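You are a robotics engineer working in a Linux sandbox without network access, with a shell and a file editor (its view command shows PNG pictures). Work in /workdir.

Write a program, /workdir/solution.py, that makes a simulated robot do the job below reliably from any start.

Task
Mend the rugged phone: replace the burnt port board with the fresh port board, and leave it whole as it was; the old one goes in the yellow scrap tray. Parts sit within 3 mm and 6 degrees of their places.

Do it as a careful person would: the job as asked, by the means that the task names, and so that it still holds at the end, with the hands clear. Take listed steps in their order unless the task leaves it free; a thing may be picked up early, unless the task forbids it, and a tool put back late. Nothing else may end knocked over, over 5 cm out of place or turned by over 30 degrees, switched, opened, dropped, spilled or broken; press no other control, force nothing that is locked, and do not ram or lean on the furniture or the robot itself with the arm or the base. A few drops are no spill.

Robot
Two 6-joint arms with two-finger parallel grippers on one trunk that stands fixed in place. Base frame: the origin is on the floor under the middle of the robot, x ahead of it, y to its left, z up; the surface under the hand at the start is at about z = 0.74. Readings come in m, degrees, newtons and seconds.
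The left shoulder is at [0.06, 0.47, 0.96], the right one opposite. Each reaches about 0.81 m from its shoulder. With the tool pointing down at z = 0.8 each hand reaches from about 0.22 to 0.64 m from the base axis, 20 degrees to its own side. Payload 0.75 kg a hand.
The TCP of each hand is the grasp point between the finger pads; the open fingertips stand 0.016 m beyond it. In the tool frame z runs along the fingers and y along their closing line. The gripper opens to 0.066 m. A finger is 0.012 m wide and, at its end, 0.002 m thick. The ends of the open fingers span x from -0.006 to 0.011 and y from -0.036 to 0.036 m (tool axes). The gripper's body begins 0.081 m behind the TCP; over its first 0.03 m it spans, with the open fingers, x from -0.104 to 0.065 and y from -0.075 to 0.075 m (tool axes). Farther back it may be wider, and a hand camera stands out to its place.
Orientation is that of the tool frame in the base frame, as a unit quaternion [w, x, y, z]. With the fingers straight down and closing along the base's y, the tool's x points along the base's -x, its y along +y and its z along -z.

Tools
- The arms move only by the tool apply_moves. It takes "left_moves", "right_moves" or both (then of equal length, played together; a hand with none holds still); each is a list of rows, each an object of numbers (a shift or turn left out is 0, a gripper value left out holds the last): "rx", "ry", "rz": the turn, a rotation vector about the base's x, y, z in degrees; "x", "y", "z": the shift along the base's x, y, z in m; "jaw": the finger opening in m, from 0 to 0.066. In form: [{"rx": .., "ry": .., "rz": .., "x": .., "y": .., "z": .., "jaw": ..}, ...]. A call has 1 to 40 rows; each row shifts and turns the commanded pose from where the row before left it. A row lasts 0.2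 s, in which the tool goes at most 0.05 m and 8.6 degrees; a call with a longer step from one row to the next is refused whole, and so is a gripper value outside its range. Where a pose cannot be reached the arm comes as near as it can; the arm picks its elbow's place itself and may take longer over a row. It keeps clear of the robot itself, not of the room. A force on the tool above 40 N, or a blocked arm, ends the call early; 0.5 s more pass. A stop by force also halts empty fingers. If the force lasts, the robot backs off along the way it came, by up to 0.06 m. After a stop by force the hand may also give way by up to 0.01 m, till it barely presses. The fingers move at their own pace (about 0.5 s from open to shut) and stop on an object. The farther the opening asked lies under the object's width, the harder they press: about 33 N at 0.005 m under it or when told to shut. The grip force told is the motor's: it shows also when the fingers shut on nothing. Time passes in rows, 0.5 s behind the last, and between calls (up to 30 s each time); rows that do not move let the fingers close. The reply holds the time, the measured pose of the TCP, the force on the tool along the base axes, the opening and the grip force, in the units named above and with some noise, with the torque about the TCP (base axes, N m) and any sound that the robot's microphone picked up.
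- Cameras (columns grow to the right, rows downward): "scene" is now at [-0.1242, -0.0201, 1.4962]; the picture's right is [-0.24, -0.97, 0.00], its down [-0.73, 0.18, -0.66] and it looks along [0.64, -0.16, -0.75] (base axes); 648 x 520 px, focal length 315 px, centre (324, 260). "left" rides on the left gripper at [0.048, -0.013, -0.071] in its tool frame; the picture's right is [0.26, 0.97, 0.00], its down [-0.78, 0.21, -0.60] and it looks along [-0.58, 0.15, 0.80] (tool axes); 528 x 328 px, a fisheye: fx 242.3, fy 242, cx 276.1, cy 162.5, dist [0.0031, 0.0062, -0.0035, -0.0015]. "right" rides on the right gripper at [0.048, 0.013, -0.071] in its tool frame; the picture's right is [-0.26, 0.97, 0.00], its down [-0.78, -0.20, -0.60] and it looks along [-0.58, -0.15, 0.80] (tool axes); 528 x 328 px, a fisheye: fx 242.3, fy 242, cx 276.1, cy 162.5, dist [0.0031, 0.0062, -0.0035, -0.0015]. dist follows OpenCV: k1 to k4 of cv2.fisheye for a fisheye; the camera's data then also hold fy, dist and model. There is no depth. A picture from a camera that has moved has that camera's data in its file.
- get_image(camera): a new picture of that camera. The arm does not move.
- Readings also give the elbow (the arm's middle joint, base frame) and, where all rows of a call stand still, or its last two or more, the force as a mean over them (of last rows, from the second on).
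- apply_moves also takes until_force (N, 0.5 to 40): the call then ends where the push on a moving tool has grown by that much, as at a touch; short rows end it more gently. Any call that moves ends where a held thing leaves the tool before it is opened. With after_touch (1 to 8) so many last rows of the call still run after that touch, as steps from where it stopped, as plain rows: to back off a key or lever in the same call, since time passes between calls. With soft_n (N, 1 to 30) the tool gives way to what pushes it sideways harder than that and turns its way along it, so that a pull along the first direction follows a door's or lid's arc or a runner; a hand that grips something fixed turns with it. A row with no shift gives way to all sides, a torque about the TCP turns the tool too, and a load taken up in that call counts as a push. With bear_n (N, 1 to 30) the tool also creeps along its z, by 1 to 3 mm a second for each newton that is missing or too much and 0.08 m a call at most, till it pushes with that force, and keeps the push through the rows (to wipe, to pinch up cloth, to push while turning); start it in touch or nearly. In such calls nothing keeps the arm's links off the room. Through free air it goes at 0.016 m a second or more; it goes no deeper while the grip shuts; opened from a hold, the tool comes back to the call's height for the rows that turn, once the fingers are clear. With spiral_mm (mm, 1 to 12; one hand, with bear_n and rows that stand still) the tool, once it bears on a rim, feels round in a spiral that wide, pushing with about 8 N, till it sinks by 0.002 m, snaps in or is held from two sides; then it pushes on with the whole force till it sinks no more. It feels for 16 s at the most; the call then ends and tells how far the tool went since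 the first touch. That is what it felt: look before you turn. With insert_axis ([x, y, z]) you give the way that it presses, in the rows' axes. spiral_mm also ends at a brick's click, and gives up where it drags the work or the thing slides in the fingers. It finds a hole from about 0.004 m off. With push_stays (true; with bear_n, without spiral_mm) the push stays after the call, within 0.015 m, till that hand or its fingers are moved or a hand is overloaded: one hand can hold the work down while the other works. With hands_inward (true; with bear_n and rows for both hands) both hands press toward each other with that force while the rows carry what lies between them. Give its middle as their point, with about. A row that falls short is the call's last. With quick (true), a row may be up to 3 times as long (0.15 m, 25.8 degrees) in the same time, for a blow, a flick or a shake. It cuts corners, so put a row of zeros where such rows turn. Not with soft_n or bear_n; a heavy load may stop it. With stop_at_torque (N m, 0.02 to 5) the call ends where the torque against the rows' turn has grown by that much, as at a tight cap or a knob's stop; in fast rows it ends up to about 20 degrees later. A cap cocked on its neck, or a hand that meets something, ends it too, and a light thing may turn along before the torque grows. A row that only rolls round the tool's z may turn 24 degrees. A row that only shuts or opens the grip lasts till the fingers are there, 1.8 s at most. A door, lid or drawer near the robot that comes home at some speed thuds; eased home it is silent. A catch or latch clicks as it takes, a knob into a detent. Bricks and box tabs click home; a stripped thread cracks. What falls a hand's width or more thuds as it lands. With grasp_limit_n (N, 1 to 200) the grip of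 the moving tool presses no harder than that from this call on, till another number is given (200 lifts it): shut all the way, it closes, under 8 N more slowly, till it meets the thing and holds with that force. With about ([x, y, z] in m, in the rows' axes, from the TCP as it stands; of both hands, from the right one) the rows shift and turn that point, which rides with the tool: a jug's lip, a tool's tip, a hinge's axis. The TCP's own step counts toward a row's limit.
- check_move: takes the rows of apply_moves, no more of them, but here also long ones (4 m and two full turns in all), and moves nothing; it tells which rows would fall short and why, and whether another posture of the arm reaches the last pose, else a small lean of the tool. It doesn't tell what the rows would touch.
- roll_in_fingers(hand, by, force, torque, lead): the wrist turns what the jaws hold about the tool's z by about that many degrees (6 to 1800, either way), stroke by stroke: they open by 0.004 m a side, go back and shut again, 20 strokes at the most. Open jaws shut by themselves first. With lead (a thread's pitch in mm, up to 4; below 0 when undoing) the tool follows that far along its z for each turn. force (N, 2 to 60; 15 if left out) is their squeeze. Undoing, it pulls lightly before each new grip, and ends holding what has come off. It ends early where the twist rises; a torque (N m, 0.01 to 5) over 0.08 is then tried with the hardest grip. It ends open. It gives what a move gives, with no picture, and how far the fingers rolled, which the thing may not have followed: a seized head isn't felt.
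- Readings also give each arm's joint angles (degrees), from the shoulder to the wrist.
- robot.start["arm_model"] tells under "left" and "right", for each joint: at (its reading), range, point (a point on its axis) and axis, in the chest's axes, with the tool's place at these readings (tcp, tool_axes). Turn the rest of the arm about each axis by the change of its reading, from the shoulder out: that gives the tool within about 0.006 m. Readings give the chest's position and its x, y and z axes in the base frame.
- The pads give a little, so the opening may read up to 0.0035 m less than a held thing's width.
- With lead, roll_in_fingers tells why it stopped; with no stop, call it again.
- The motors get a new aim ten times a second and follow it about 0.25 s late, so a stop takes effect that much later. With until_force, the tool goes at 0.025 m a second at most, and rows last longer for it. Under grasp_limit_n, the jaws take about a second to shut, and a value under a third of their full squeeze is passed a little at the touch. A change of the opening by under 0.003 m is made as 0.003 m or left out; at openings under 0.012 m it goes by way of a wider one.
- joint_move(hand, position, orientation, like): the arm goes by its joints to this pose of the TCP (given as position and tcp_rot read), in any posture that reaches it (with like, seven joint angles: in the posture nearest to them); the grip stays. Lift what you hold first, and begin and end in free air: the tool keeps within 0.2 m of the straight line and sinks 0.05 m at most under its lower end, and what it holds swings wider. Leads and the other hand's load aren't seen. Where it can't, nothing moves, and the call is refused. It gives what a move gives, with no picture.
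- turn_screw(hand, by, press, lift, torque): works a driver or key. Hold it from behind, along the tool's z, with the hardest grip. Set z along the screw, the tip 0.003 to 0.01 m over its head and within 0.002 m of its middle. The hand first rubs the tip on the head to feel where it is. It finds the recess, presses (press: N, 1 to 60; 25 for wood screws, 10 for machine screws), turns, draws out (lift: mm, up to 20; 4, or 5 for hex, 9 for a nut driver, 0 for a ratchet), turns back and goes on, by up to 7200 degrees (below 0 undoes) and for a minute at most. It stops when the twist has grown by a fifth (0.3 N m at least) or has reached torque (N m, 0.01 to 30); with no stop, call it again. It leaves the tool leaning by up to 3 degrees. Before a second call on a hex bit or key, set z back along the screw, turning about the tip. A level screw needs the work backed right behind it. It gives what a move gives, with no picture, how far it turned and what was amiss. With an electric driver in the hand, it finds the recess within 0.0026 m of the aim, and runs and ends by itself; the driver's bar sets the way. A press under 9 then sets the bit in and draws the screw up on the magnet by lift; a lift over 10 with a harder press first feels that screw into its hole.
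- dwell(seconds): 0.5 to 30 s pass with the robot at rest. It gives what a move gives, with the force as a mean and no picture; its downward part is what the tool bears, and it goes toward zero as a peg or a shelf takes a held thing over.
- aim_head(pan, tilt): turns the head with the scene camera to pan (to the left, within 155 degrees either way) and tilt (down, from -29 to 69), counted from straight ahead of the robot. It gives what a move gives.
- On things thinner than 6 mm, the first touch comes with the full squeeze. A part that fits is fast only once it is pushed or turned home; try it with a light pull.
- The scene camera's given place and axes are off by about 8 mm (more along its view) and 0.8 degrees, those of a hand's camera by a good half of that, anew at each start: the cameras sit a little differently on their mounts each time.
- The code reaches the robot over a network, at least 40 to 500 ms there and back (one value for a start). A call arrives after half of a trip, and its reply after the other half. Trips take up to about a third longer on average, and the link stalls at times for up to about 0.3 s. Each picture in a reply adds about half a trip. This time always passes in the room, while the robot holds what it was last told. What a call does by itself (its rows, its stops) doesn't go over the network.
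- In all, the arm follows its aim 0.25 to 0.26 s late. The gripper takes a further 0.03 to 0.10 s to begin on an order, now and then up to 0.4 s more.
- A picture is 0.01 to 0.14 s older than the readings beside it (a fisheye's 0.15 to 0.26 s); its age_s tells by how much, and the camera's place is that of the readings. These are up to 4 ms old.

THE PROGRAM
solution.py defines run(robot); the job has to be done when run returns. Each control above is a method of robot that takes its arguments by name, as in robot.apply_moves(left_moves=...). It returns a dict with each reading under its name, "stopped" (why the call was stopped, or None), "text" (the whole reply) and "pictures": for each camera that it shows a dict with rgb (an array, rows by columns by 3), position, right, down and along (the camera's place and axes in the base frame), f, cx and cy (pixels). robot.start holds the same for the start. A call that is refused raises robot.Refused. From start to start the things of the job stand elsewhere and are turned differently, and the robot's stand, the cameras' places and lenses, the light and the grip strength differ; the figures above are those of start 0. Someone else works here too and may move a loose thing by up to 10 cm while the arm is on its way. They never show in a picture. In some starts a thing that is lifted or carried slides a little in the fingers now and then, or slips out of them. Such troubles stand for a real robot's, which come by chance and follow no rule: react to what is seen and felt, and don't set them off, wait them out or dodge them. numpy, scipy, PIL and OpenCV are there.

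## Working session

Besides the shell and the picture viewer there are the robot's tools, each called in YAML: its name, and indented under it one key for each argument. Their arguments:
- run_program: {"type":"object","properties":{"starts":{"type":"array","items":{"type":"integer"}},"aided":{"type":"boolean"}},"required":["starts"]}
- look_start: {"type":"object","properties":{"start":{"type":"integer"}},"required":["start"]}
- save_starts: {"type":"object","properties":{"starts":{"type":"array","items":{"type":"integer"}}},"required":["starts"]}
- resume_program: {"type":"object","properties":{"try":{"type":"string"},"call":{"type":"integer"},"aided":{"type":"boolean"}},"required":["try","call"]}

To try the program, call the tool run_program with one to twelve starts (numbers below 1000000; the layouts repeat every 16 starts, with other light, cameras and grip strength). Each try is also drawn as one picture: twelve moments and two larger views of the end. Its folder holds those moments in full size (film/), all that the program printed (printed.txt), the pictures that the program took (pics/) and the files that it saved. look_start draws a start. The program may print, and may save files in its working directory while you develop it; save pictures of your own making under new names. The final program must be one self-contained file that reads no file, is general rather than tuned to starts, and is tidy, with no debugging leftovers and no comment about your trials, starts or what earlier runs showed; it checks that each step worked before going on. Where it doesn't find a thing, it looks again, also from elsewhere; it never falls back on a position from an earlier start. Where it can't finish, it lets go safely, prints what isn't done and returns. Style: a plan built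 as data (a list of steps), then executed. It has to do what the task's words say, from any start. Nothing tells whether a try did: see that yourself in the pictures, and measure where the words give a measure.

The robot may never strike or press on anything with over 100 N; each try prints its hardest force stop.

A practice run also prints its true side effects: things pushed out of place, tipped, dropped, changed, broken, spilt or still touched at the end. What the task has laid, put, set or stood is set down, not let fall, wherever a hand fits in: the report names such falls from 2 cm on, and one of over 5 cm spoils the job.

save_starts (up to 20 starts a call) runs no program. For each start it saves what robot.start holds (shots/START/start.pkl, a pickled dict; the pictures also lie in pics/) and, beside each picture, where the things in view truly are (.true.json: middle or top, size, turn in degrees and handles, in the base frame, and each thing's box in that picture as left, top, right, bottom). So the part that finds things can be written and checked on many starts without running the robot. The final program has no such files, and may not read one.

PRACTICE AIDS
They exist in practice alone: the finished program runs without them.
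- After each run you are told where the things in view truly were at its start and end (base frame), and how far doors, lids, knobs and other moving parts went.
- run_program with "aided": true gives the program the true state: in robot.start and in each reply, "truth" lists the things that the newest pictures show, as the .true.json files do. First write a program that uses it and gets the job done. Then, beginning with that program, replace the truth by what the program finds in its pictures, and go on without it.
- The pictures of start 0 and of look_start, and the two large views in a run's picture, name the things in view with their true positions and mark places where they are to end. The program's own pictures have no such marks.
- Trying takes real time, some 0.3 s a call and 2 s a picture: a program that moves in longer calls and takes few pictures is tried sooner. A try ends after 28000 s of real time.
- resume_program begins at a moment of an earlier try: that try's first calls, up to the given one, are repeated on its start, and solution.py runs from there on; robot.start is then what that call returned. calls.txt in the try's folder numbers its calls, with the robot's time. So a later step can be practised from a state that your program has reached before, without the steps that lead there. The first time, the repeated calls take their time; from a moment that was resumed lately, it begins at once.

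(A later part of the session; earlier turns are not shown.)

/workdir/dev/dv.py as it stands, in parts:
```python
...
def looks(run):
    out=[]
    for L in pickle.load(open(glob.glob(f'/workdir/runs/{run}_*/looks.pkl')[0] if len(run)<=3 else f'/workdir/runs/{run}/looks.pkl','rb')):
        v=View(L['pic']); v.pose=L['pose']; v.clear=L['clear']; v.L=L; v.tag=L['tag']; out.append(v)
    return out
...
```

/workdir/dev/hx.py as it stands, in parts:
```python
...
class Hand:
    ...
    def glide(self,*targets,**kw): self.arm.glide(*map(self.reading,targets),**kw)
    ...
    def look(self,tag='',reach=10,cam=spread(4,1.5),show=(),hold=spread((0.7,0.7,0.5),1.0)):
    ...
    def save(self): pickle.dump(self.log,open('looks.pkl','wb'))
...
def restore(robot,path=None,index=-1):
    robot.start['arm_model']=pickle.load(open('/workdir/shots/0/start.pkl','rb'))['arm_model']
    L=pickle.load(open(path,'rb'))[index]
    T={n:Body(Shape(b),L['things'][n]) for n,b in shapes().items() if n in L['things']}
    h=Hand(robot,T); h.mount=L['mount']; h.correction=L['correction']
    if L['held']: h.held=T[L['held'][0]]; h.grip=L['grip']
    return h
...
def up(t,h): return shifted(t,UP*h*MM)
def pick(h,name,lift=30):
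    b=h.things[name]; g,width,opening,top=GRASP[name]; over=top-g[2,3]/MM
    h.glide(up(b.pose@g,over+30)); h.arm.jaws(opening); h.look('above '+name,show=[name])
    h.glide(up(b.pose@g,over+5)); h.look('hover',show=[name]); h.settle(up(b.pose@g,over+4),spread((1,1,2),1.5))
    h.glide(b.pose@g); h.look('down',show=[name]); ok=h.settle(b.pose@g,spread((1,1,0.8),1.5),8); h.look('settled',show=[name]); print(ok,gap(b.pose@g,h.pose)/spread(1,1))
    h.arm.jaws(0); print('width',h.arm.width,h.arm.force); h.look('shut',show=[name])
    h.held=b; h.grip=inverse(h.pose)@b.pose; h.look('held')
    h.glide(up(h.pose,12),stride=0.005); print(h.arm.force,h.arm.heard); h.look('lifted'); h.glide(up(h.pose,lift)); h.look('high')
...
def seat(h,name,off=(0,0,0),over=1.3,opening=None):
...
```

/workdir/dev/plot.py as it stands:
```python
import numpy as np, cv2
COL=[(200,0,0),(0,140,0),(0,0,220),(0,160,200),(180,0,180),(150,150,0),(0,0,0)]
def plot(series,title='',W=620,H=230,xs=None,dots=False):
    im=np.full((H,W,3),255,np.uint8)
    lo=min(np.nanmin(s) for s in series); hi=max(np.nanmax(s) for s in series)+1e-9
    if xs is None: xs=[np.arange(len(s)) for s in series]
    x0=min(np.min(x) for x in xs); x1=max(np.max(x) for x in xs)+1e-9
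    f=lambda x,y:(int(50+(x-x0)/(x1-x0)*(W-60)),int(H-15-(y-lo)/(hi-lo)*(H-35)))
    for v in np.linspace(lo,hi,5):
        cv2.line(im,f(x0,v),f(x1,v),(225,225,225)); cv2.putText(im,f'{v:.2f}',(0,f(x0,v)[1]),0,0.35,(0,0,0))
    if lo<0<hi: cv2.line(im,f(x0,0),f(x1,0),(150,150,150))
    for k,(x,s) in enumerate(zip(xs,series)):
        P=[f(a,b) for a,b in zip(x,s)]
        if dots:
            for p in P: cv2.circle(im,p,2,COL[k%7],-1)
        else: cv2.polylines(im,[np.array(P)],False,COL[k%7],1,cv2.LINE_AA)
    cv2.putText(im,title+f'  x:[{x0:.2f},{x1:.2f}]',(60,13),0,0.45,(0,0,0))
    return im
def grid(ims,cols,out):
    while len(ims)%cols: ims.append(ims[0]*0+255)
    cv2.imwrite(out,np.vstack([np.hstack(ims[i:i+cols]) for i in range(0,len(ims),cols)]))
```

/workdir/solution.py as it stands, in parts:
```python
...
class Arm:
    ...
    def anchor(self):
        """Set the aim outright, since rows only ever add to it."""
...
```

```bash
cd /workdir; sed -E 's/(holder|cover|tray|rest|battery|speaker|burnt):[0-9.]+\/[0-9]+ ?//g; s/dcorr \[[^]]*\]//' runs/025_start0/printed.txt | cut -c1-330
```

```text
253 above fresh tips [-127.31   66.71   40.78]  phone:0.92/385 fresh:0.93/113 
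     fresh [-141.08   63.97    2.      0.     -0.     29.62]
255 hover tips [-129.9    69.78   16.29]  phone:0.88/205 fresh:0.84/107 
     fresh [-141.46   63.61    2.      0.     -0.     29.87]
   settle True H0.9,-1.0,-2.3,0.2 1.5,-0.4,0.2,0.2 1.2,-1.3,0.2,0.1 1.1,-1.3,0.2,-0.0 1.1,-1.3,0.2,-0.1 0.8,-0.6,0.2,-0.1
262 down tips [-128.72   69.68    5.88]  phone:0.88/122 fresh:0.68/101 
     fresh [-141.16   64.52    2.      0.     -0.     29.61]
   settle True 0.1,-0.1,0.1,-0.0
262 settled tips [-128.64   69.85    5.9 ]  phone:0.89/121 fresh:0.72/101 
     fresh [-141.1    64.74    2.      0.     -0.     29.57]
True [ 0.06 -0.02  0.1  -0.11  0.11  0.  ]
width 0.0108 [ 1.3  2.3 -0.8]
264 shut tips [-128.97   69.96    5.95]  phone:0.91/149 fresh:0.81/75 
     fresh [-141.43   64.98    2.      0.     -0.     29.63]
264 held tips [-129.4    69.47    5.87]  phone:0.91/150 fresh:0.80/75 
     in hand [13.13 -1.75  4.2 ] at [-141.69   64.49    1.69    0.64    0.16   29.83]
[ 1.2  2.3 -1.8] []
267 lifted tips [-130.11   68.87   15.84]  phone:0.86/229 fresh:0.74/82 
     in hand [13.12 -1.71  4.36] at [-142.39   63.84   11.62    1.02    0.71   30.03]
269 high tips [-128.36   69.02   40.61]  phone:0.92/453 fresh:0.79/82 
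     in hand [13.13 -1.8   4.12] at [-140.63   64.02   36.51    0.84    0.17   30.2 ]
272 over seat tips [15.77 58.29 44.18]  phone:0.89/819 fresh:0.81/89
     in hand [13.3  -1.75  5.01] at [ 2.66 60.1  38.71  0.67 -2.07  0.  ]
274 hover tips [12.21 59.39 17.86]  phone:0.88/828 fresh:0.83/89
     in hand [13.31 -1.78  5.  ] at [-1.11 61.09 12.86 -0.65  0.05  0.14]
   settle False H1.1,0.9,-1.7,-0.1 -0.0,-2.1,-0.8,-0.2 0.7,-1.4,-0.6,-0.2 1.3,-0.4,-0.8,-0.2 1.1,-0.4,-0.9,-0.2 0.9,-0.6,-0.9,-0.2 0.8,-0.7,-1.0,-0.2 0.6,-0.8,-1.0,-0.2 0.5,-0.8,-1.1,-0.2 0.5,-0.8,-1.2,-0.2 0.4,-0.7,-1.2,-0.2 H0.3,-0.7,-1.2,-0.2 0.3,-0.9,-0.8,-0.1 0.3,-0.7,-0.8,-0.1 0.5,-0.4,-0.8,-0.1 1.0,0.3,-0.8,-0.1 0.3,-0.3,
295 hover tips [13.05 60.25 16.79]  phone:0.88/831 fresh:0.67/89
     in hand [13.17 -1.74  5.11] at [-0.12 62.   11.67 -0.13 -0.06 -0.09]
RELEASE error [ 0.12  0.   -0.52  0.13  0.07  0.09] [([0.5, -0.073, 0.765], 180.0, 1, [0.761, 0.77])]
297 released tips [13.13 60.18 16.83]  phone:0.87/897 fresh:0.81/118
     fresh [ 0.16 62.36  7.    0.   -0.   -0.32]
RESULT [ 0.05  0.41  0.18  0.47 -0.22 -0.25] (np.float64(0.808695652173913), 115) [([0.5, -0.073, 0.761], 180.0, 0, [0.757, 0.765])] []
301 above fresh tips [12.76 59.72 41.12]  phone:0.87/960 fresh:0.85/123
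     fresh [ 0.05 62.34  7.    0.   -0.   -0.45]
303 hover tips [14.46 60.66 20.45]  phone:0.84/899 fresh:0.84/116
     fresh [ 0.16 62.39  7.    0.   -0.   -0.45]
   settle True -0.9,-0.1,-1.4,0.1
306 down tips [15.09 62.29 11.09]  phone:0.85/873 fresh:0.76/106
     fresh [ 0.26 62.32  7.    0.   -0.   -0.37]
   settle True -1.4,-1.8,-0.1,0.3 -0.9,-1.3,-0.0,-0.0 0.0,-0.4,0.1,0.0
308 settled tips [13.73 61.02 10.85]  phone:0.84/881 fresh:0.83/107
     fresh [-0.19 61.85  7.    0.   -0.   -0.31]
True [-0.52 -0.99  0.15 -0.03 -0.19  0.11]
width 0.0108 [ 7.9  7.5 -0.3]
310 shut tips [13.5  60.16 11.14]  phone:0.86/861 fresh:0.83/83
     fresh [-0.11 61.92  7.    0.   -0.   -0.09]
310 held tips [13.49 60.12 11.2 ]  phone:0.89/830 fresh:0.81/83
     in hand [13.69 -1.8   4.01] at [-0.19 61.93  7.19 -0.14  0.01 -0.11]
[ 6.3  5.1 -1.5] []
313 lifted tips [13.99 60.36 20.68]  phone:0.87/826 fresh:0.76/89
     in hand [13.98 -1.77  3.66] at [ 0.04 62.11 16.92 -0.29 -0.36  0.  ]
315 high tips [13.01 59.25 42.17]  phone:0.89/836 fresh:0.78/89
     in hand [13.75 -1.82  3.79] at [-0.7  60.94 38.2  -0.35 -0.71  0.43]
317 over seat tips [12.57 60.05 39.33]  phone:0.88/840 fresh:0.78/89
     in hand [13.76 -1.85  3.74] at [-1.18 61.87 35.56  0.02 -0.14  0.13]
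319 hover tips [13.79 61.09 16.18]  phone:0.87/844 fresh:0.80/89
     in hand [13.85 -1.83  3.78] at [-0.07 62.97 12.47  0.02  0.27 -0.2 ]
   settle True H0.1,-1.0,-1.3,0.2 H0.5,0.4,3.2,0.0 0.8,1.0,0.5,0.1 0.1,0.5,0.1,0.2 -0.3,0.3,-0.1,0.3 -0.5,0.1,-0.2,0.3 -0.1,0.5,-0.2,0.3 H-0.8,-0.5,-1.6,0.2 0.1,0.4,-1.1,-0.0 H0.2,0.3,-1.3,0.0 H0.5,-0.4,-1.5,0.1 H-0.3,-0.7,-3.2,0.1 H-0.2,-0.9,-1.6,-0.1 -0.2,0.1,0.3,-0.2
335 hover tips [14.49 60.85 14.64]  phone:0.87/827 fresh:0.84/89
     in hand [13.65 -1.79  3.96] at [ 0.82 62.68 10.78  0.06  0.39 -0.16]
   settle True -0.8,-0.7,0.4,0.2 -0.7,-0.4,0.3,0.2 0.2,0.1,0.7,0.2
338 hover tips [13.57 59.86 14.1 ]  phone:0.86/829 fresh:0.74/89
     in hand [13.73 -1.83  3.88] at [-0.21 61.68 10.35 -0.09  0.57  0.05]
RELEASE error [ 0.21  0.32  0.8   0.09 -0.57 -0.05] [([0.499, -0.074, 0.764], 180.0, 1, [0.76, 0.769])]
339 released tips [12.48 59.57 14.04]  phone:0.87/882 fresh:0.89/112
     fresh [-0.01 61.9   7.   -0.   -0.   -0.56]
RESULT [-0.13 -0.02  0.21  0.7   0.28 -0.61] (np.float64(0.918918918918919), 111) [([0.5, -0.073, 0.761], 180.0, 0, [0.757, 0.765])] []
344 above fresh tips [13.53 60.13 45.65]  phone:0.89/955 fresh:0.87/121
     fresh [-0.18 61.88  7.    0.   -0.   -0.53]
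346 hover tips [14.34 60.07 21.84]  phone:0.86/907 fresh:0.89/116
     fresh [-0.05 61.95  7.    0.   -0.   -0.66]
   settle True H-1.0,-0.0,-2.8,0.3 -1.9,-1.3,-1.8,-0.0 -0.7,-0.1,-1.4,0.1
351 down tips [11.9  58.26 10.86]  phone:0.83/866 fresh:0.83/106
     fresh [-0.19 61.62  7.    0.   -0.   -0.61]
   settle True 1.3,1.5,0.1,0.2 0.1,0.4,-0.3,0.1
352 settled tips [12.89 59.45 11.11]  phone:0.84/860 fresh:0.86/107
     fresh [-0.2  61.6   7.    0.   -0.   -0.58]
True [ 0.29  0.26 -0.11 -0.39  0.19  0.11]
width 0.0108 [3.  2.7 0.2]
354 shut tips [13.71 60.44 11.24]  phone:0.85/856 fresh:0.76/89
     fresh [ 0.33 62.31  7.    0.   -0.   -0.36]
354 held tips [13.7  60.44 11.28]  phone:0.86/824 fresh:0.81/89
     in hand [13.67 -1.89  3.69] at [ 0.1  62.37  7.37  0.11 -0.94 -0.12]
[-1.1 -0.9 -2. ] []
357 lifted tips [10.68 57.2  20.07]  phone:0.87/811 fresh:0.83/89
     in hand [13.48 -1.8   3.89] at [-2.76 58.95 16.03 -0.06 -0.6   0.2 ]
359 high tips [11.02 58.39 48.84]  phone:0.90/840 fresh:0.79/89
     in hand [13.33 -1.79  3.96] at [-2.26 60.13 44.69  0.25 -0.87  0.28]
361 over seat tips [13.06 60.82 39.37]  phone:0.90/841 fresh:0.80/89
     in hand [13.46 -1.84  3.8 ] at [-0.4  62.67 35.56 -0.08 -0.03 -0.07]
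363 hover tips [14.6  60.18 15.54]  phone:0.88/820 fresh:0.70/89
     in hand [13.35 -1.78  4.05] at [ 1.23 62.08 11.59 -0.04  0.45 -0.52]
   settle True H-0.4,-0.1,-0.4,0.5 -1.8,0.1,1.2,-0.3 -1.3,0.4,1.1,-0.2 -0.7,0.8,1.1,-0.1 -0.6,0.7,1.0,-0.1 -0.6,0.6,0.8,-0.2 -0.5,0.5,0.7,-0.2 -0.3,0.3,0.3,-0.2 -0.3,0.1,0.2,-0.2 -0.3,0.0,0.1,-0.2 -0.2,0.0,-0.0,-0.2
374 hover tips [14.56 60.38 15.29]  phone:0.87/816 fresh:0.65/89
     in hand [13.29 -1.77  4.09] at [ 1.26 62.14 11.2  -0.04  0.02  0.07]
   settle True -0.5,-0.1,-0.1,-0.1 -0.6,-0.3,-0.0,-0.1 -0.2,-0.0,-0.2,-0.0
376 hover tips [14.25 60.24 15.57]  phone:0.89/822 fresh:0.70/89
     in hand [13.29 -1.76  4.06] at [ 0.96 61.98 11.5  -0.09 -0.04  0.06]
RELEASE error [-0.16  0.02 -0.35  0.09  0.04 -0.06] [([0.5, -0.073, 0.766], 180.0, 1, [0.761, 0.77])]
378 released tips [14.52 60.06 15.78]  phone:0.86/879 fresh:0.86/114
     fresh [-0.05 61.87  7.    0.   -0.   -0.09]
RESULT [-0.38 -0.    0.44  0.93  0.09 -0.04] (np.float64(0.8947368421052632), 114) [([0.5, -0.073, 0.761], -180.0, 0, [0.757, 0.765])] []
382 above fresh tips [10.62 60.65 44.9 ]  phone:0.88/991 fresh:0.85/122
     fresh [-0.22 61.89  7.    0.   -0.   -0.09]
385 hover tips [12.97 61.14 17.71]  phone:0.85/895 fresh:0.82/114
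     fresh [-0.08 61.85  7.    0.   -0.    0.01]
   settle True 0.4,-1.0,1.3,-0.0 0.2,-1.1,1.1,-0.1 0.0,-1.0,0.9,-0.0 0.2,-0.6,0.9,-0.0
390 down tips [12.34 60.1  10.81]  phone:0.83/860 fresh:0.84/110
     fresh [-0.07 61.74  7.    0.   -0.   -0.15]
   settle True 1.0,-0.1,0.2,0.1
390 settled tips [12.35 60.22 10.94]  phone:0.83/863 fresh:0.85/110
     fresh [-0.05 61.73  7.    0.   -0.   -0.36]
True [ 0.99 -0.32  0.06 -0.07 -0.28 -0.16]
width 0.0108 [4.8 4.4 0.5]
392 shut tips [13.06 60.54 11.33]  phone:0.84/858 fresh:0.76/90
     fresh [ 0.72 62.27  7.    0.   -0.   -0.  ]
392 held tips [13.05 60.55 11.39]  phone:0.86/825 fresh:0.77/88
     in hand [12.74 -1.89  3.2 ] at [ 0.42 62.4   7.75 -0.05 -1.95  0.16]
[ 1.3  2.9 -1.8] []
395 lifted tips [14.22 62.17 23.64]  phone:0.88/853 fresh:0.73/88
     in hand [12.52 -1.87  3.49] at [ 1.84 64.   19.68  0.8  -2.28  0.44]
397 high tips [14.65 62.47 54.46]  phone:0.88/805 fresh:0.78/88
     in hand [12.51 -1.84  3.72] at [ 2.26 64.27 50.36  0.85 -1.91  0.44]
399 over seat tips [13.54 59.38 39.02]  phone:0.89/836 fresh:0.80/88
     in hand [12.46 -1.88  3.8 ] at [ 1.08 61.24 35.23 -0.13  0.05  0.03]
401 hover tips [11.76 60.42 14.15]  phone:0.86/835 fresh:0.76/88
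     in hand [12.54 -1.88  3.76] at [-0.82 62.36 10.53  0.14  0.61 -0.21]
   settle True 0.8,0.4,0.6,0.3 0.6,0.3,0.6,0.3 H-0.7,-1.2,-1.4,0.2 -1.8,0.3,-1.1,0.1 H-0.8,1.3,-1.3,0.1 -0.5,0.7,-0.2,-0.0 -0.4,0.9,-0.6,0.2 -0.5,0.6,-0.8,0.1 H-0.5,-0.5,-1.6,0.2 H-1.1,-1.1,-2.4,0.1 -0.6,-1.0,-0.2,-0.2 0.3,-0.4,-0.3,-0.1 0.4,-0.2,-0.3,-0.1 0.3,-0.1,-0.5,-0.1 0.1,-0.4,-0.3,-0.1 0.1,-0.3,-0.3,-0.1 0.1,-0.2,-0.3,-0
419 hover tips [12.55 61.08 15.37]  phone:0.86/846 fresh:0.86/88
     in hand [12.65 -1.84  3.74] at [-0.11 62.99 11.7   0.    0.29 -0.32]
RELEASE error [ 0.11 -0.19 -0.55  0.   -0.29  0.32] [([0.5, -0.072, 0.766], 180.0, 1, [0.761, 0.77])]
420 released tips [11.67 59.83 15.26]  phone:0.85/890 fresh:0.82/116
     fresh [ 0.12 62.29  7.   -0.   -0.   -0.26]
RESULT [-0.13  0.41  0.31  1.3  -0.16 -0.09] (np.float64(0.8173913043478261), 115) [([0.5, -0.072, 0.761], -180.0, 0, [0.757, 0.765])] []
423 end tips [13.14 61.11 34.95]  phone:0.87/976 fresh:0.86/118
```

```bash
cd /workdir; tail -1 runs/025_start0/calls.txt; cat > dev/show.sh <<'E'
#!/bin/bash
sed -E 's/(holder|tray|rest|burnt):[0-9.]+\/[0-9]+ ?//g; s/dcorr \[[^]]*\]//' /workdir/runs/$1*/printed.txt | cut -c1-${2:-230}
E
chmod +x dev/show.sh
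cat > dev/e21.py <<'E'
def run(robot):
    h=restore(robot,'/workdir/runs/025_start0/looks.pkl')
    try:
        h.arm.anchor()
        for n in ('speaker','battery','cover'):
            pick(h,n,55); seat(h,n); h.glide(up(h.pose,40)); h.look('off',show=[n])
    finally: h.save()
E
cat src/{a_geom,c_model,b_vision,d_arm}.py dev/hx.py dev/e21.py > solution.py
```

```text
374 422.7 s get_image
```

resume_program:
  try: "025_start0"
  call: 374
  aided: true

```text
start 0: the program ran to its end; ended at 585 s after 159 calls; force stops 0; side effects: none; picture: runs/026_start0/film.png
truly, at the start (base frame, m): fresh port board middle [0.36, -0.071, 0.756], turned -150.0 degrees; orange back cover middle [0.5, -0.116, 0.768], turned 180.0 degrees; yellow scrap tray top [0.35, -0.205, 0.744], turned -180.0 degrees; leaflet middle [0.529, -0.468, 0.873], turned 174.0 degrees; yellow scrap tray middle [0.35, -0.205, 0.752], turned -180.0 degrees; rugged phone middle [0.5, -0.135, 0.759], turned 180.0 degrees; board rest middle [0.36, -0.071, 0.746], turned -150.0 degrees
truly, at the end (base frame, m): large battery middle [0.5, -0.118, 0.762], turned 180.0 degrees; orange back cover middle [0.5, -0.116, 0.77], turned -180.0 degrees; burnt port board middle [0.349, -0.206, 0.748], turned 180.0 degrees; yellow scrap tray top [0.35, -0.205, 0.744], turned 180.0 degrees; rugged phone middle [0.5, -0.135, 0.759], turned 180.0 degrees; board rest middle [0.36, -0.071, 0.746], turned -150.0 degrees; yellow scrap tray middle [0.35, -0.205, 0.752], turned 180.0 degrees; yellow plug middle [0.822, -0.133, 0.745], turned -180.0 degrees; leaflet middle [0.529, -0.468, 0.873], turned 174.0 degrees; yellow lead middle [0.85, -0.042, 0.743]; yellow plug middle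 [0.878, -0.133, 0.745], turned 180.0 degrees; blue plug middle [0.922, -0.129, 0.744], turned -180.0 degrees
and [-0.04 -8.03 15.59] at [  35.11 -176.64    1.04   -0.37    0.3   -90.48]
553 high tips [  25.93 -175.88   70.8 ] dcorr [ 0.21 -0.   -0.44  0.14 -0.08  0.08] holder:0.98/163 phone:0.92/326 battery:1.00/46 cover:0.94/176
     in hand [-0.2  -7.98 15.48] at [  33.82 -175.84   55.27    0.58    1.11  -90.32]
558 over seat tips [-5.2  16.29 51.01] dcorr [-3.71  2.21  0.13  0.19  0.96  0.27] holder:1.00/55 phone:0.96/23 cover:0.75/177 rest:1.00/111 tray:0.37/19
     in hand [-0.13 -7.81 19.07] at [-5.24 23.84 31.84 -0.78  0.38  0.35]
560 hover tips [-0.28 11.22 34.05] dcorr [ 0.09 -0.5   0.43 -0.03 -0.17 -0.27] holder:1.00/90 phone:1.00/15 cover:0.88/179 rest:1.00/100 tray:0.71/17
     in hand [-0.29 -8.1  19.51] at [ 0.01 18.84 14.35 -1.39  0.18 -0.41]
   settle True H-0.1,0.2,-1.4,0.4 H0.1,-0.2,2.5,0.2 H0.2,0.8,1.2,-0.0 H-0.5,0.1,-2.6,-0.0 H-1.5,-0.6,-2.7,-0.0 H0.8,0.9,2.5,-0.0 H-0.1,-0.1,1.3,-0.0 H0.2,0.8,1.4,-0.1 H0.5,0.1,1.5,0.1 0.8,0.8,0.1,0.1 -0.4,-0.2,-0.3,0.1 0.1,0.1,-0.3,0.1
574 hover tips [-0.27 11.24 32.89] dcorr [ 0.2   0.04  0.13 -0.02  0.14 -0.08] holder:1.00/90 phone:1.00/14 cover:0.88/178 rest:1.00/100 tray:0.72/18
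     in hand [-0.26 -8.17 19.54] at [ 0.   19.38 13.34 -0.12 -0.09  0.09]
   settle True -0.0,-0.4,-0.3,-0.1 -0.0,-0.4,-0.4,-0.1 -0.0,-0.4,-0.5,-0.1 -0.0,-0.4,-0.6,-0.1 0.2,0.2,-0.6,-0.1
578 hover tips [-0.62 11.02 33.27] dcorr [-0.12  0.17  0.13 -0.02  0.01 -0.03] holder:0.99/91 phone:1.00/16 cover:0.90/178 rest:1.00/99 tray:0.74/19
     in hand [-0.23 -8.15 19.55] at [-0.38 19.1  13.68 -0.21 -0.06  0.1 ]
   settle True 0.4,-0.1,-0.7,-0.1 -0.1,-0.4,-0.7,-0.1 0.4,0.0,-0.8,-0.1 0.2,-0.1,-0.9,-0.1
581 hover tips [-0.44 11.   33.58] dcorr [ 0.06 -0.14  0.11 -0.09  0.01 -0.02] holder:1.00/91 phone:0.94/16 cover:0.89/178 rest:1.00/99 tray:0.89/19
     in hand [-0.26 -8.14 19.53] at [-0.22 19.06 14.02 -0.24  0.05  0.19]
RELEASE error [ 0.22 -0.06 -1.02  0.24 -0.05 -0.19] [([0.5, -0.116, 0.775], -180.0, 0, [0.764, 0.787])]
583 released tips [-0.07 10.24 33.58] dcorr [ 0.83 -0.04 -1.15  0.02  0.27  0.04] holder:0.60/96 phone:0.97/33 cover:0.96/224 rest:1.00/78 tray:0.71/21
     cover [ 0.42 18.68  7.   -0.   -0.    0.1 ]
RESULT [ 0.41 -0.33  0.11 -0.1   0.02  0.09] (np.float64(0.96875), 224) [([0.5, -0.116, 0.77], -180.0, 0, [0.758, 0.781])] []
585 off tips [-0.94  9.8  77.88] dcorr [-0.51  1.2   0.19  0.25 -0.13  0.08] holder:0.99/156 phone:0.94/33 cover:0.98/254 rest:1.00/114 tray:0.91/34
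     cover [ 0.34 18.72  7.    0.   -0.   -0.02]
```

```bash
cd /workdir; dev/show.sh 026
```

```text
427 above speaker tips [-95.66   9.43  26.65]  phone:0.91/308 speaker:0.98/93 battery:0.93/146 cover:1.00/29 
     speaker [-93.87  10.3  -10.     0.    -0.     0.6 ]
429 hover tips [-94.42  12.33   3.8 ]  phone:0.90/272 speaker:0.92/92 battery:0.98/112 
     speaker [-94.13  11.27 -10.     0.    -0.     0.38]
   settle True 0.3,-1.1,-1.8,0.1 0.3,-1.1,-1.9,0.1 0.5,-0.7,-1.9,0.2
432 down tips [-94.92  11.85  -4.76]  phone:0.93/209 speaker:0.87/93 battery:0.88/91 
     speaker [-94.02  11.1  -10.     0.    -0.     0.56]
   settle True H0.9,-0.7,-1.0,0.1 0.7,0.2,0.4,0.1
434 settled tips [-94.11  11.29  -6.12]  phone:0.90/210 speaker:0.89/93 battery:0.85/88 
     speaker [-94.03  10.87 -10.     0.    -0.     0.83]
True [ 0.08 -0.42  0.32 -0.06 -0.09 -0.  ]
width 0.0188 [ 3.   1.7 -0.1]
436 shut tips [-92.65  12.1   -5.78]  phone:0.92/106 speaker:0.97/68 battery:0.86/90 
     speaker [-93.05  11.88 -10.     0.    -0.     0.69]
436 held tips [-92.92  12.39  -5.73]  phone:0.95/106 speaker:0.97/68 battery:0.84/93 
     in hand [0.57 0.18 3.89] at [-93.45  12.19  -9.63  -0.24  -0.51   0.3 ]
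[0.1 0.8 0. ] []
438 lifted tips [-94.07  11.77   5.67]  phone:0.91/171 speaker:0.97/67 battery:0.86/114 
     in hand [0.68 0.17 3.76] at [-94.73  11.58   1.9   -0.4   -0.29  -0.24]
440 high tips [-93.54   9.33  60.45]  phone:0.80/193 speaker:0.99/67 battery:0.94/201 cover:0.86/140 
     in hand [0.76 0.18 3.67] at [-94.31   9.14  56.79  -0.13   0.16   0.08]
443 over seat tips [-19.29  66.19  41.87]  phone:0.89/819 speaker:0.99/67 battery:0.64/11 cover:0.97/334 fresh:0.88/32 
     in hand [0.86 0.2  3.6 ] at [-20.12  65.99  38.26  -0.    -0.56   0.34]
445 hover tips [-14.66  60.96  18.24]  phone:0.84/711 speaker:0.91/67 cover:0.99/250 fresh:0.73/56
     in hand [0.82 0.17 3.63] at [-15.47  60.8   14.6    0.06  -0.1   -0.27]
   settle False H-0.5,1.2,-2.0,0.3 -0.3,1.3,0.8,0.0 -0.3,1.3,0.7,0.0 -0.3,1.2,0.7,0.0 -0.6,0.9,0.6,-0.0 -0.5,0.8,0.6,-0.0 -0.7,0.7,0.6,0.0 -0.6,0.7,0.6,0.0 -0.7,0.5,0.6,0.1 -0.7,0.5,0.5,0.1 -0.7,0.5,0.5,0.0 -0.7,0.5,0.6,0.0 -0.7,0
465 hover tips [-14.51  61.98  15.83]  phone:0.85/681 speaker:0.88/67 cover:0.99/207 fresh:0.70/54
     in hand [0.7  0.18 3.73] at [-15.21  61.8   12.09   0.02  -0.02  -0.12]
   settle False -0.8,0.2,0.5,0.1 -0.8,0.1,0.4,0.1 -0.7,0.2,0.4,0.1 -0.6,0.2,0.4,0.1 -0.5,0.3,0.3,0.1 -0.5,0.3,0.3,0.1 -0.3,0.7,0.4,0.2 -0.4,0.6,0.2,0.2 -0.4,0.6,0.1,0.2 -0.5,0.5,0.0,0.2 -0.5,0.4,-0.1,0.2 -0.6,0.5,-0.1,0.2 -0.9,-0.
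485 hover tips [-15.24  61.95  15.76]  phone:0.84/670 speaker:0.87/67 cover:0.99/208 fresh:0.81/52
     in hand [0.63 0.19 3.84] at [-15.86  61.76  11.92   0.04  -0.14  -0.08]
RELEASE error [-0.14  0.24  0.68 -0.04  0.14  0.08] [([0.484, -0.073, 0.766], -179.0, 0, [0.762, 0.77])]
486 released tips [-16.12  61.5   12.63]  phone:0.83/723 speaker:0.63/93 cover:0.99/173 fresh:0.69/84
     speaker [-16.44  61.79   8.3    0.    -0.    -0.32]
RESULT [-0.7  -0.16  0.37  0.06 -0.27 -0.43] (np.float64(0.6559139784946236), 93) [([0.483, -0.073, 0.762], 180.0, 0, [0.758, 0.766])] []
488 off tips [-16.71  60.    50.86]  phone:0.89/944 speaker:0.65/84 battery:0.62/16 cover:0.95/343 fresh:0.77/88 
     speaker [-16.61  61.72   8.3    0.    -0.    -0.3 ]
493 above battery tips [-117.96 -160.39   29.27]  battery:0.97/206 cover:0.99/340 
     battery [-109.9  -158.09  -10.      0.      0.    -90.85]
495 hover tips [-119.93 -157.31    4.51]  battery:0.98/206 cover:1.00/340 
     battery [-109.92 -157.74  -10.      0.      0.    -90.97]
   settle True -2.0,-0.2,-0.8,0.1 -0.9,0.8,-0.8,0.2
498 down tips [-121.76 -157.02   -8.22]  battery:1.00/206 cover:0.99/340 
     battery [-109.9  -157.42  -10.      0.      0.    -91.1 ]
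   settle True H-0.1,-0.2,1.0,-0.1 1.3,0.9,0.4,0.0 H0.1,0.1,1.1,0.0 H0.0,0.2,1.1,-0.1 H-0.8,-0.4,-1.4,-0.1 H1.5,1.1,1.7,-0.0 H0.9,0.6,0.9,0.1 0.6,0.4,0.5,0.1
507 settled tips [-122.36 -157.68   -7.7 ]  battery:1.00/206 cover:0.99/340 
     battery [-109.9  -157.6   -10.      0.      0.    -91.03]
True [ 0.46  0.29  0.5   0.11 -0.16  0.02]
width 0.0471 [ 1.4  0.5 -0.1]
509 shut tips [-121.94 -157.63   -7.8 ]  battery:0.99/187 cover:0.99/340 
     battery [-109.56 -157.94  -10.      0.      0.    -91.16]
509 held tips [-121.96 -157.63   -7.8 ]  battery:1.00/187 cover:0.99/340 
     in hand [ -0.1  -12.43   2.35] at [-109.53 -158.01  -10.09   -0.08   -0.5   -91.2 ]
[ 0.1 -0.1 -1.5] []
511 lifted tips [-122.07 -158.18    3.73]  battery:0.97/188 cover:0.99/338 
     in hand [ -0.07 -12.42   2.32] at [-109.64 -158.49    1.46   -0.45   -0.79  -90.92]
514 high tips [-127.05 -153.46   58.2 ]  phone:0.48/23 battery:0.94/170 cover:0.99/232 
     in hand [ -0.09 -12.4    2.3 ] at [-114.67 -154.28   55.98   -0.15   -0.66  -93.29]
518 over seat tips [-1.68  3.99 41.2 ]  phone:0.83/211 battery:0.86/188 
     in hand [ -0.03 -11.56   1.89] at [-2.23 15.59 39.7   1.93  0.79  2.78]
520 hover tips [-0.13  5.61 13.54]  phone:0.84/413 speaker:0.76/34 battery:0.89/188 fresh:0.98/54 
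     in hand [ -0.08 -11.63   1.93] at [-0.1  17.26 11.66  0.28 -0.2   0.34]
   settle True H0.1,0.6,-0.8,-0.3 -0.0,0.7,0.0,-0.2 -0.3,0.4,-0.0,-0.2 -0.3,0.4,-0.0,-0.2 -0.3,0.2,0.3,-0.2 -0.3,0.1,0.3,-0.2 -0.1,0.1,0.3,-0.2
526 hover tips [ 0.19  6.19 12.64]  phone:0.82/417 speaker:0.79/33 battery:0.88/188 fresh:0.98/54 
     in hand [ -0.11 -11.65   1.94] at [ 0.29 17.84 10.74  0.19 -0.13  0.07]
RELEASE error [-0.29  0.06  0.16 -0.19  0.13 -0.07] [([0.5, -0.116, 0.766], -180.0, 1, [0.759, 0.772])]
528 released tips [ 0.22  6.29 12.71]  phone:0.81/509 speaker:0.87/53 battery:0.85/206 fresh:1.00/66 
     battery [-0.14 17.82  7.    0.   -0.   -0.27]
RESULT [-0.09 -0.04 -0.09  0.3  -0.09 -0.26] (np.float64(0.8640776699029126), 206) [([0.5, -0.117, 0.762], 180.0, 0, [0.757, 0.768])] []
530 off tips [-0.31  5.88 51.88]  phone:0.86/585 speaker:0.79/53 battery:0.91/206 fresh:0.99/79 
     battery [-0.07 17.67  7.    0.   -0.   -0.28]
536 above cover tips [  30.57 -179.06   40.36]  phone:0.92/225 cover:0.99/229
     cover [  33.5  -176.85  -10.     -0.      0.    -90.72]
538 hover tips [  25.04 -178.88   17.5 ]  phone:0.85/191 cover:0.99/226
     cover [  33.35 -177.12  -10.     -0.      0.    -90.66]
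   settle True 0.5,1.9,-1.2,0.2 -0.5,1.5,-1.2,0.2 -0.5,1.5,-1.2,0.2 -0.5,1.4,-1.1,0.2 -0.3,1.4,-1.2,0.3 -0.5,1.2,-1.2,0.3 -0.6,1.2,-1.2,0.3 -0.6,1.0,-1.2,0.3
546 down tips [  25.64 -175.99    5.46]  phone:0.83/135 cover:0.93/219
     cover [  33.32 -177.12  -10.     -0.      0.    -90.68]
   settle True -0.1,-1.0,0.2,-0.0 0.1,-0.8,0.2,-0.0
548 settled tips [  25.4  -176.21    5.57]  phone:0.80/135 cover:0.91/221
     cover [  33.44 -177.12  -10.     -0.      0.    -90.66]
True [ 0.25 -0.82  0.13  0.11 -0.15 -0.07]
width 0.0228 [-0.2  0.2  0.3]
549 shut tips [  25.56 -176.38    5.56]  phone:0.79/136 cover:0.99/175
     cover [  33.56 -176.53  -10.     -0.      0.    -90.71]
549 held tips [  25.64 -176.59    5.69]  phone:0.79/136 cover:0.99/175
     in hand [-0.04 -8.03 15.54] at [  33.6  -176.73   -9.89   -0.23    0.2   -90.64]
[ 1.9  0.8 -1.1] []
551 lifted tips [  27.19 -176.52   16.69]  phone:0.89/196 cover:0.98/175
     in hand [-0.04 -8.03 15.59] at [  35.11 -176.64    1.04   -0.37    0.3   -90.48]
553 high tips [  25.93 -175.88   70.8 ]  phone:0.92/326 battery:1.00/46 cover:0.94/176
     in hand [-0.2  -7.98 15.48] at [  33.82 -175.84   55.27    0.58    1.11  -90.32]
558 over seat tips [-5.2  16.29 51.01]  phone:0.96/23 cover:0.75/177 
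     in hand [-0.13 -7.81 19.07] at [-5.24 23.84 31.84 -0.78  0.38  0.35]
560 hover tips [-0.28 11.22 34.05]  phone:1.00/15 cover:0.88/179 
     in hand [-0.29 -8.1  19.51] at [ 0.01 18.84 14.35 -1.39  0.18 -0.41]
   settle True H-0.1,0.2,-1.4,0.4 H0.1,-0.2,2.5,0.2 H0.2,0.8,1.2,-0.0 H-0.5,0.1,-2.6,-0.0 H-1.5,-0.6,-2.7,-0.0 H0.8,0.9,2.5,-0.0 H-0.1,-0.1,1.3,-0.0 H0.2,0.8,1.4,-0.1 H0.5,0.1,1.5,0.1 0.8,0.8,0.1,0.1 -0.4,-0.2,-0.3,0.1 0.1,0.1,-0.
574 hover tips [-0.27 11.24 32.89]  phone:1.00/14 cover:0.88/178 
     in hand [-0.26 -8.17 19.54] at [ 0.   19.38 13.34 -0.12 -0.09  0.09]
   settle True -0.0,-0.4,-0.3,-0.1 -0.0,-0.4,-0.4,-0.1 -0.0,-0.4,-0.5,-0.1 -0.0,-0.4,-0.6,-0.1 0.2,0.2,-0.6,-0.1
578 hover tips [-0.62 11.02 33.27]  phone:1.00/16 cover:0.90/178 
     in hand [-0.23 -8.15 19.55] at [-0.38 19.1  13.68 -0.21 -0.06  0.1 ]
   settle True 0.4,-0.1,-0.7,-0.1 -0.1,-0.4,-0.7,-0.1 0.4,0.0,-0.8,-0.1 0.2,-0.1,-0.9,-0.1
581 hover tips [-0.44 11.   33.58]  phone:0.94/16 cover:0.89/178 
     in hand [-0.26 -8.14 19.53] at [-0.22 19.06 14.02 -0.24  0.05  0.19]
RELEASE error [ 0.22 -0.06 -1.02  0.24 -0.05 -0.19] [([0.5, -0.116, 0.775], -180.0, 0, [0.764, 0.787])]
583 released tips [-0.07 10.24 33.58]  phone:0.97/33 cover:0.96/224 
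     cover [ 0.42 18.68  7.   -0.   -0.    0.1 ]
RESULT [ 0.41 -0.33  0.11 -0.1   0.02  0.09] (np.float64(0.96875), 224) [([0.5, -0.116, 0.77], -180.0, 0, [0.758, 0.781])] []
585 off tips [-0.94  9.8  77.88]  phone:0.94/33 cover:0.98/254 
     cover [ 0.34 18.72  7.    0.   -0.   -0.02]
```

```bash
cd /workdir; ls; ls src dev; wc -l src/*.py dev/hx.py dev/dv.py; cat src/a_geom.py src/c_model.py
```

```text
dev
pics
runs
shots
solution.py
src
start0
dev:
dv.py
e1.py
e10.py
e11.py
e12.py
e13.py
e14.py
e15.py
e16.py
e17.py
e18.py
e19.py
e2.py
e20.py
e21.py
e3.py
e4.py
e5.py
e6.py
e7.py
e8.py
e9.py
fake.py
hx.py
plot.py
sheet.py
show.sh
vis0.py
xlib.py
xv.py

src:
a_geom.py
b_vision.py
c_model.py
d_arm.py
   72 src/a_geom.py
  299 src/b_vision.py
   65 src/c_model.py
  180 src/d_arm.py
   91 dev/hx.py
   93 dev/dv.py
  800 total
import cv2
import numpy as np
from scipy.spatial.transform import Rotation

MM = 0.001
DEG = np.pi / 180


# ---------------------------------------------------------------- poses

def pose(position=(0, 0, 0), rotation=None):
    """A rigid pose as a 4 x 4 matrix."""
    out = np.eye(4)
    out[:3, 3] = position
    if rotation is not None:
        out[:3, :3] = rotation
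    return out


def turn(axis, degrees):
    return Rotation.from_euler(axis, degrees, degrees=True).as_matrix()


def flat_pose(x, y, z, yaw=0.0):
    return pose((x, y, z), turn("z", yaw))


def inverse(t):
    return pose(-t[:3, :3].T @ t[:3, 3], t[:3, :3].T)


def apply(t, points):
    return np.asarray(points) @ t[:3, :3].T + t[:3, 3]


def nudge(step):
    """The pose of a shift and a rotation vector, six numbers in all."""
    return pose(step[:3], Rotation.from_rotvec(step[3:]).as_matrix())


def as_step(t):
    return np.r_[t[:3, 3], Rotation.from_matrix(t[:3, :3]).as_rotvec()]


def gap(target, actual):
    """Shift and rotation vector, along the outer axes, from one pose to another."""
    rotation = Rotation.from_matrix(target[:3, :3] @ actual[:3, :3].T)
    return np.r_[target[:3, 3] - actual[:3, 3], rotation.as_rotvec()]


def shifted(t, step):
    """A pose shifted along the outer axes and, with six numbers, turned about them."""
    rotation = t[:3, :3] if len(step) == 3 else nudge(step)[:3, :3] @ t[:3, :3]
    return pose(t[:3, 3] + step[:3], rotation)


def yaw_of(t):
    return np.degrees(np.arctan2(t[1, 0], t[0, 0]))


def tilt_of(t):
    return np.degrees(np.arccos(np.clip(t[2, 2], -1, 1)))


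def wrap(degrees):
    return (degrees + 180) % 360 - 180


def spread(shift_mm, turn_deg):
    """Standard deviations of a pose; each argument is one number or three."""
    return np.r_[np.broadcast_to(shift_mm, 3) * MM, np.broadcast_to(turn_deg, 3) * DEG]



DARK_LEVEL = 15.0
LENS_CIRCLE = 262
SIDE_SHADE = 0.5
FAINT_STEP = 0.16
EDGE_NOISE = 1.0
COLOUR_WEIGHT = np.eye(3) - 0.5 / 3
BENCH_Z = 0.74
COLOURS = {"bench": (120, 150, 130), "blue": (60, 80, 130), "black": (45, 47, 48), "orange": (200, 105, 45),
           "steel": (175, 180, 180), "green": (25, 95, 50), "gold": (190, 150, 60), "rest": (165, 165, 160),
           "yellow": (170, 145, 20), "floor": (125, 130, 135), "label": (175, 180, 170), "band": (45, 135, 80),
           "flex": (200, 125, 50), "brown": (45, 36, 25), "foil": (100, 103, 98), "rib": (62, 64, 66)}


def disc(x, y, size, bottom, top, colour):
    return (x, y, size, size, size / 2, bottom, top, colour)


def capped(x, y, width, length, radius, bottom, top, side, colour):
    return [(x, y, width, length, radius, bottom, top - 0.05, side, "plain"),
            (x, y, width, length, radius, top - 0.05, top, colour)]


def rib(x, y, width, length, height):
    return (x, y, width, length, 0, 7, 7 + height, "rib", "foot")


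def brackets(y, width, length, across, along, height):
    """Four corner brackets, 1.4 mm thick, round a pocket."""
    w, l = width / 2 + 1.4, length / 2 + 1.4
    return [block for i in (-1, 1) for j in (-1, 1) for block in (
        rib(i * (w - across / 2), y + j * (l - 0.7), across, 1.4, height),
        rib(i * (w - 0.7), y + j * (l - along / 2), 1.4, along, height))]


def board(base, metal):
    return ([(0, 0, 56.3, 20.2, 1, 0, 1.15, base)] + capped(14.7, -1.8, 18.7, 11.6, 0.3, 1.15, 7.75, base, metal)
            + capped(0.15, 6.4, 7.6, 7, 0.5, 1.15, 4.1, base, metal))


HOLDER = ([(0, 0, 116, 200, 6, 0, 10, "blue", "foot")]
          + [disc(x, y, 6.2, 10, 10.5, "steel") for x in (-51.1, 51.1) for y in (-93.6, 93.6)])
PHONE = ([(0, 0, 75.8, 159.8, 7, 0, 7, "black", "foot"), (0, 19, 70.3, 114.4, 1, 7, 7.05, "floor"),
          (0, -61.15, 75.5, 37.6, 7, 7, 18.5, "black"), (6, -61.2, 46.25, 22.15, 5.5, 18.5, 19.6, "orange")]
         + [disc(x, -61.2, 11.75, 19.6, 20.4, "steel") for x in (4, 19.05)]
         + [disc(x, -61.2, 7.65, 20.4, 20.45, "black") for x in (4, 19.05)]
         + [disc(x, y, 3.55, 18.5, 18.8, "steel") for x in (-31.1, 31.1) for y in (-48.3, -73.4)]
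         + brackets(62.05, 57.2, 21.2, 10.4, 8.9, 2.85) + brackets(5.95, 49.05, 77.05, 15.5, 13.85, 2.6)
         + [rib(-12.1, y, 13.5, 1.75, 4.3) for y in (50.55, 73.55)]
         + [rib(x, y, 2.4, 12.4, 4.7) for x in (-33.25, 33.25) for y in (-31.6, 70.1)])
COVER = [(0, 0, 76.2, 121.8, 5.5, 0, 12.9, "orange", "foot"), (0, -7.8, 23.6, 51.6, 3.3, 12.9, 21.6, "black", "foot")]
BATTERY = (capped(0, -11.9, 48.15, 76.3, 2.1, 0, 9.6, "foil", "label")
           + [(0, 22.15, 48.15, 8.2, 0.2, 9.6, 9.65, "band"), (-16, 37.2, 12.35, 26.6, 0.3, 9.85, 10.45, "flex")])
SPEAKER = [(0, 0, 21.85, 19.85, 2.4, 0, 7.8, "black", "foot"), (0, 0, 16.25, 14.15, 3.4, 7.8, 8.1, "steel")]
BURNT = board("brown", "brown")
FRESH = board("green", "steel") + [(x, -4.5, 4.2, 5.3, 0.2, 1.15, 1.65, "gold") for x in (-22.05, -14.05)]
REST = [(0, 0, 90, 60, 5.2, 0, 3.85, "rest")]
TRAY = [(0, 0, 110, 90, 8, 0, 25, "yellow", "foot")]
FINGER_EDGES = [((-5.8, 0.06, -2.16), (-29.55, 6.63, -66), 30), ((3.5, -0.05, 0), (-3.5, -0.13, -0.05), 8),
                ((11.71, 17.73, -36), (5.04, 2.23, -1.44), 24)]
FINGER_CUTS = [(0, -5, 5, 0, 1.6), (-55, -25.5, 15.4, 5.5, 26.3), (-62, -28, 23, 6.2, 26), (-66, -30, 24.7, 6.6, 26),
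               (-71, -31.5, 24, 7, 26), (-76, -32, 20, 7.5, 26), (-92, -32, 20, 8, 26)]
MOUNT = nudge(np.array([42.7, 11.0, -83.0, -25.68, -33.36, 100.83]) * spread(1, 1))
TIPS = pose((4.3 * MM, 0, 15 * MM))
```

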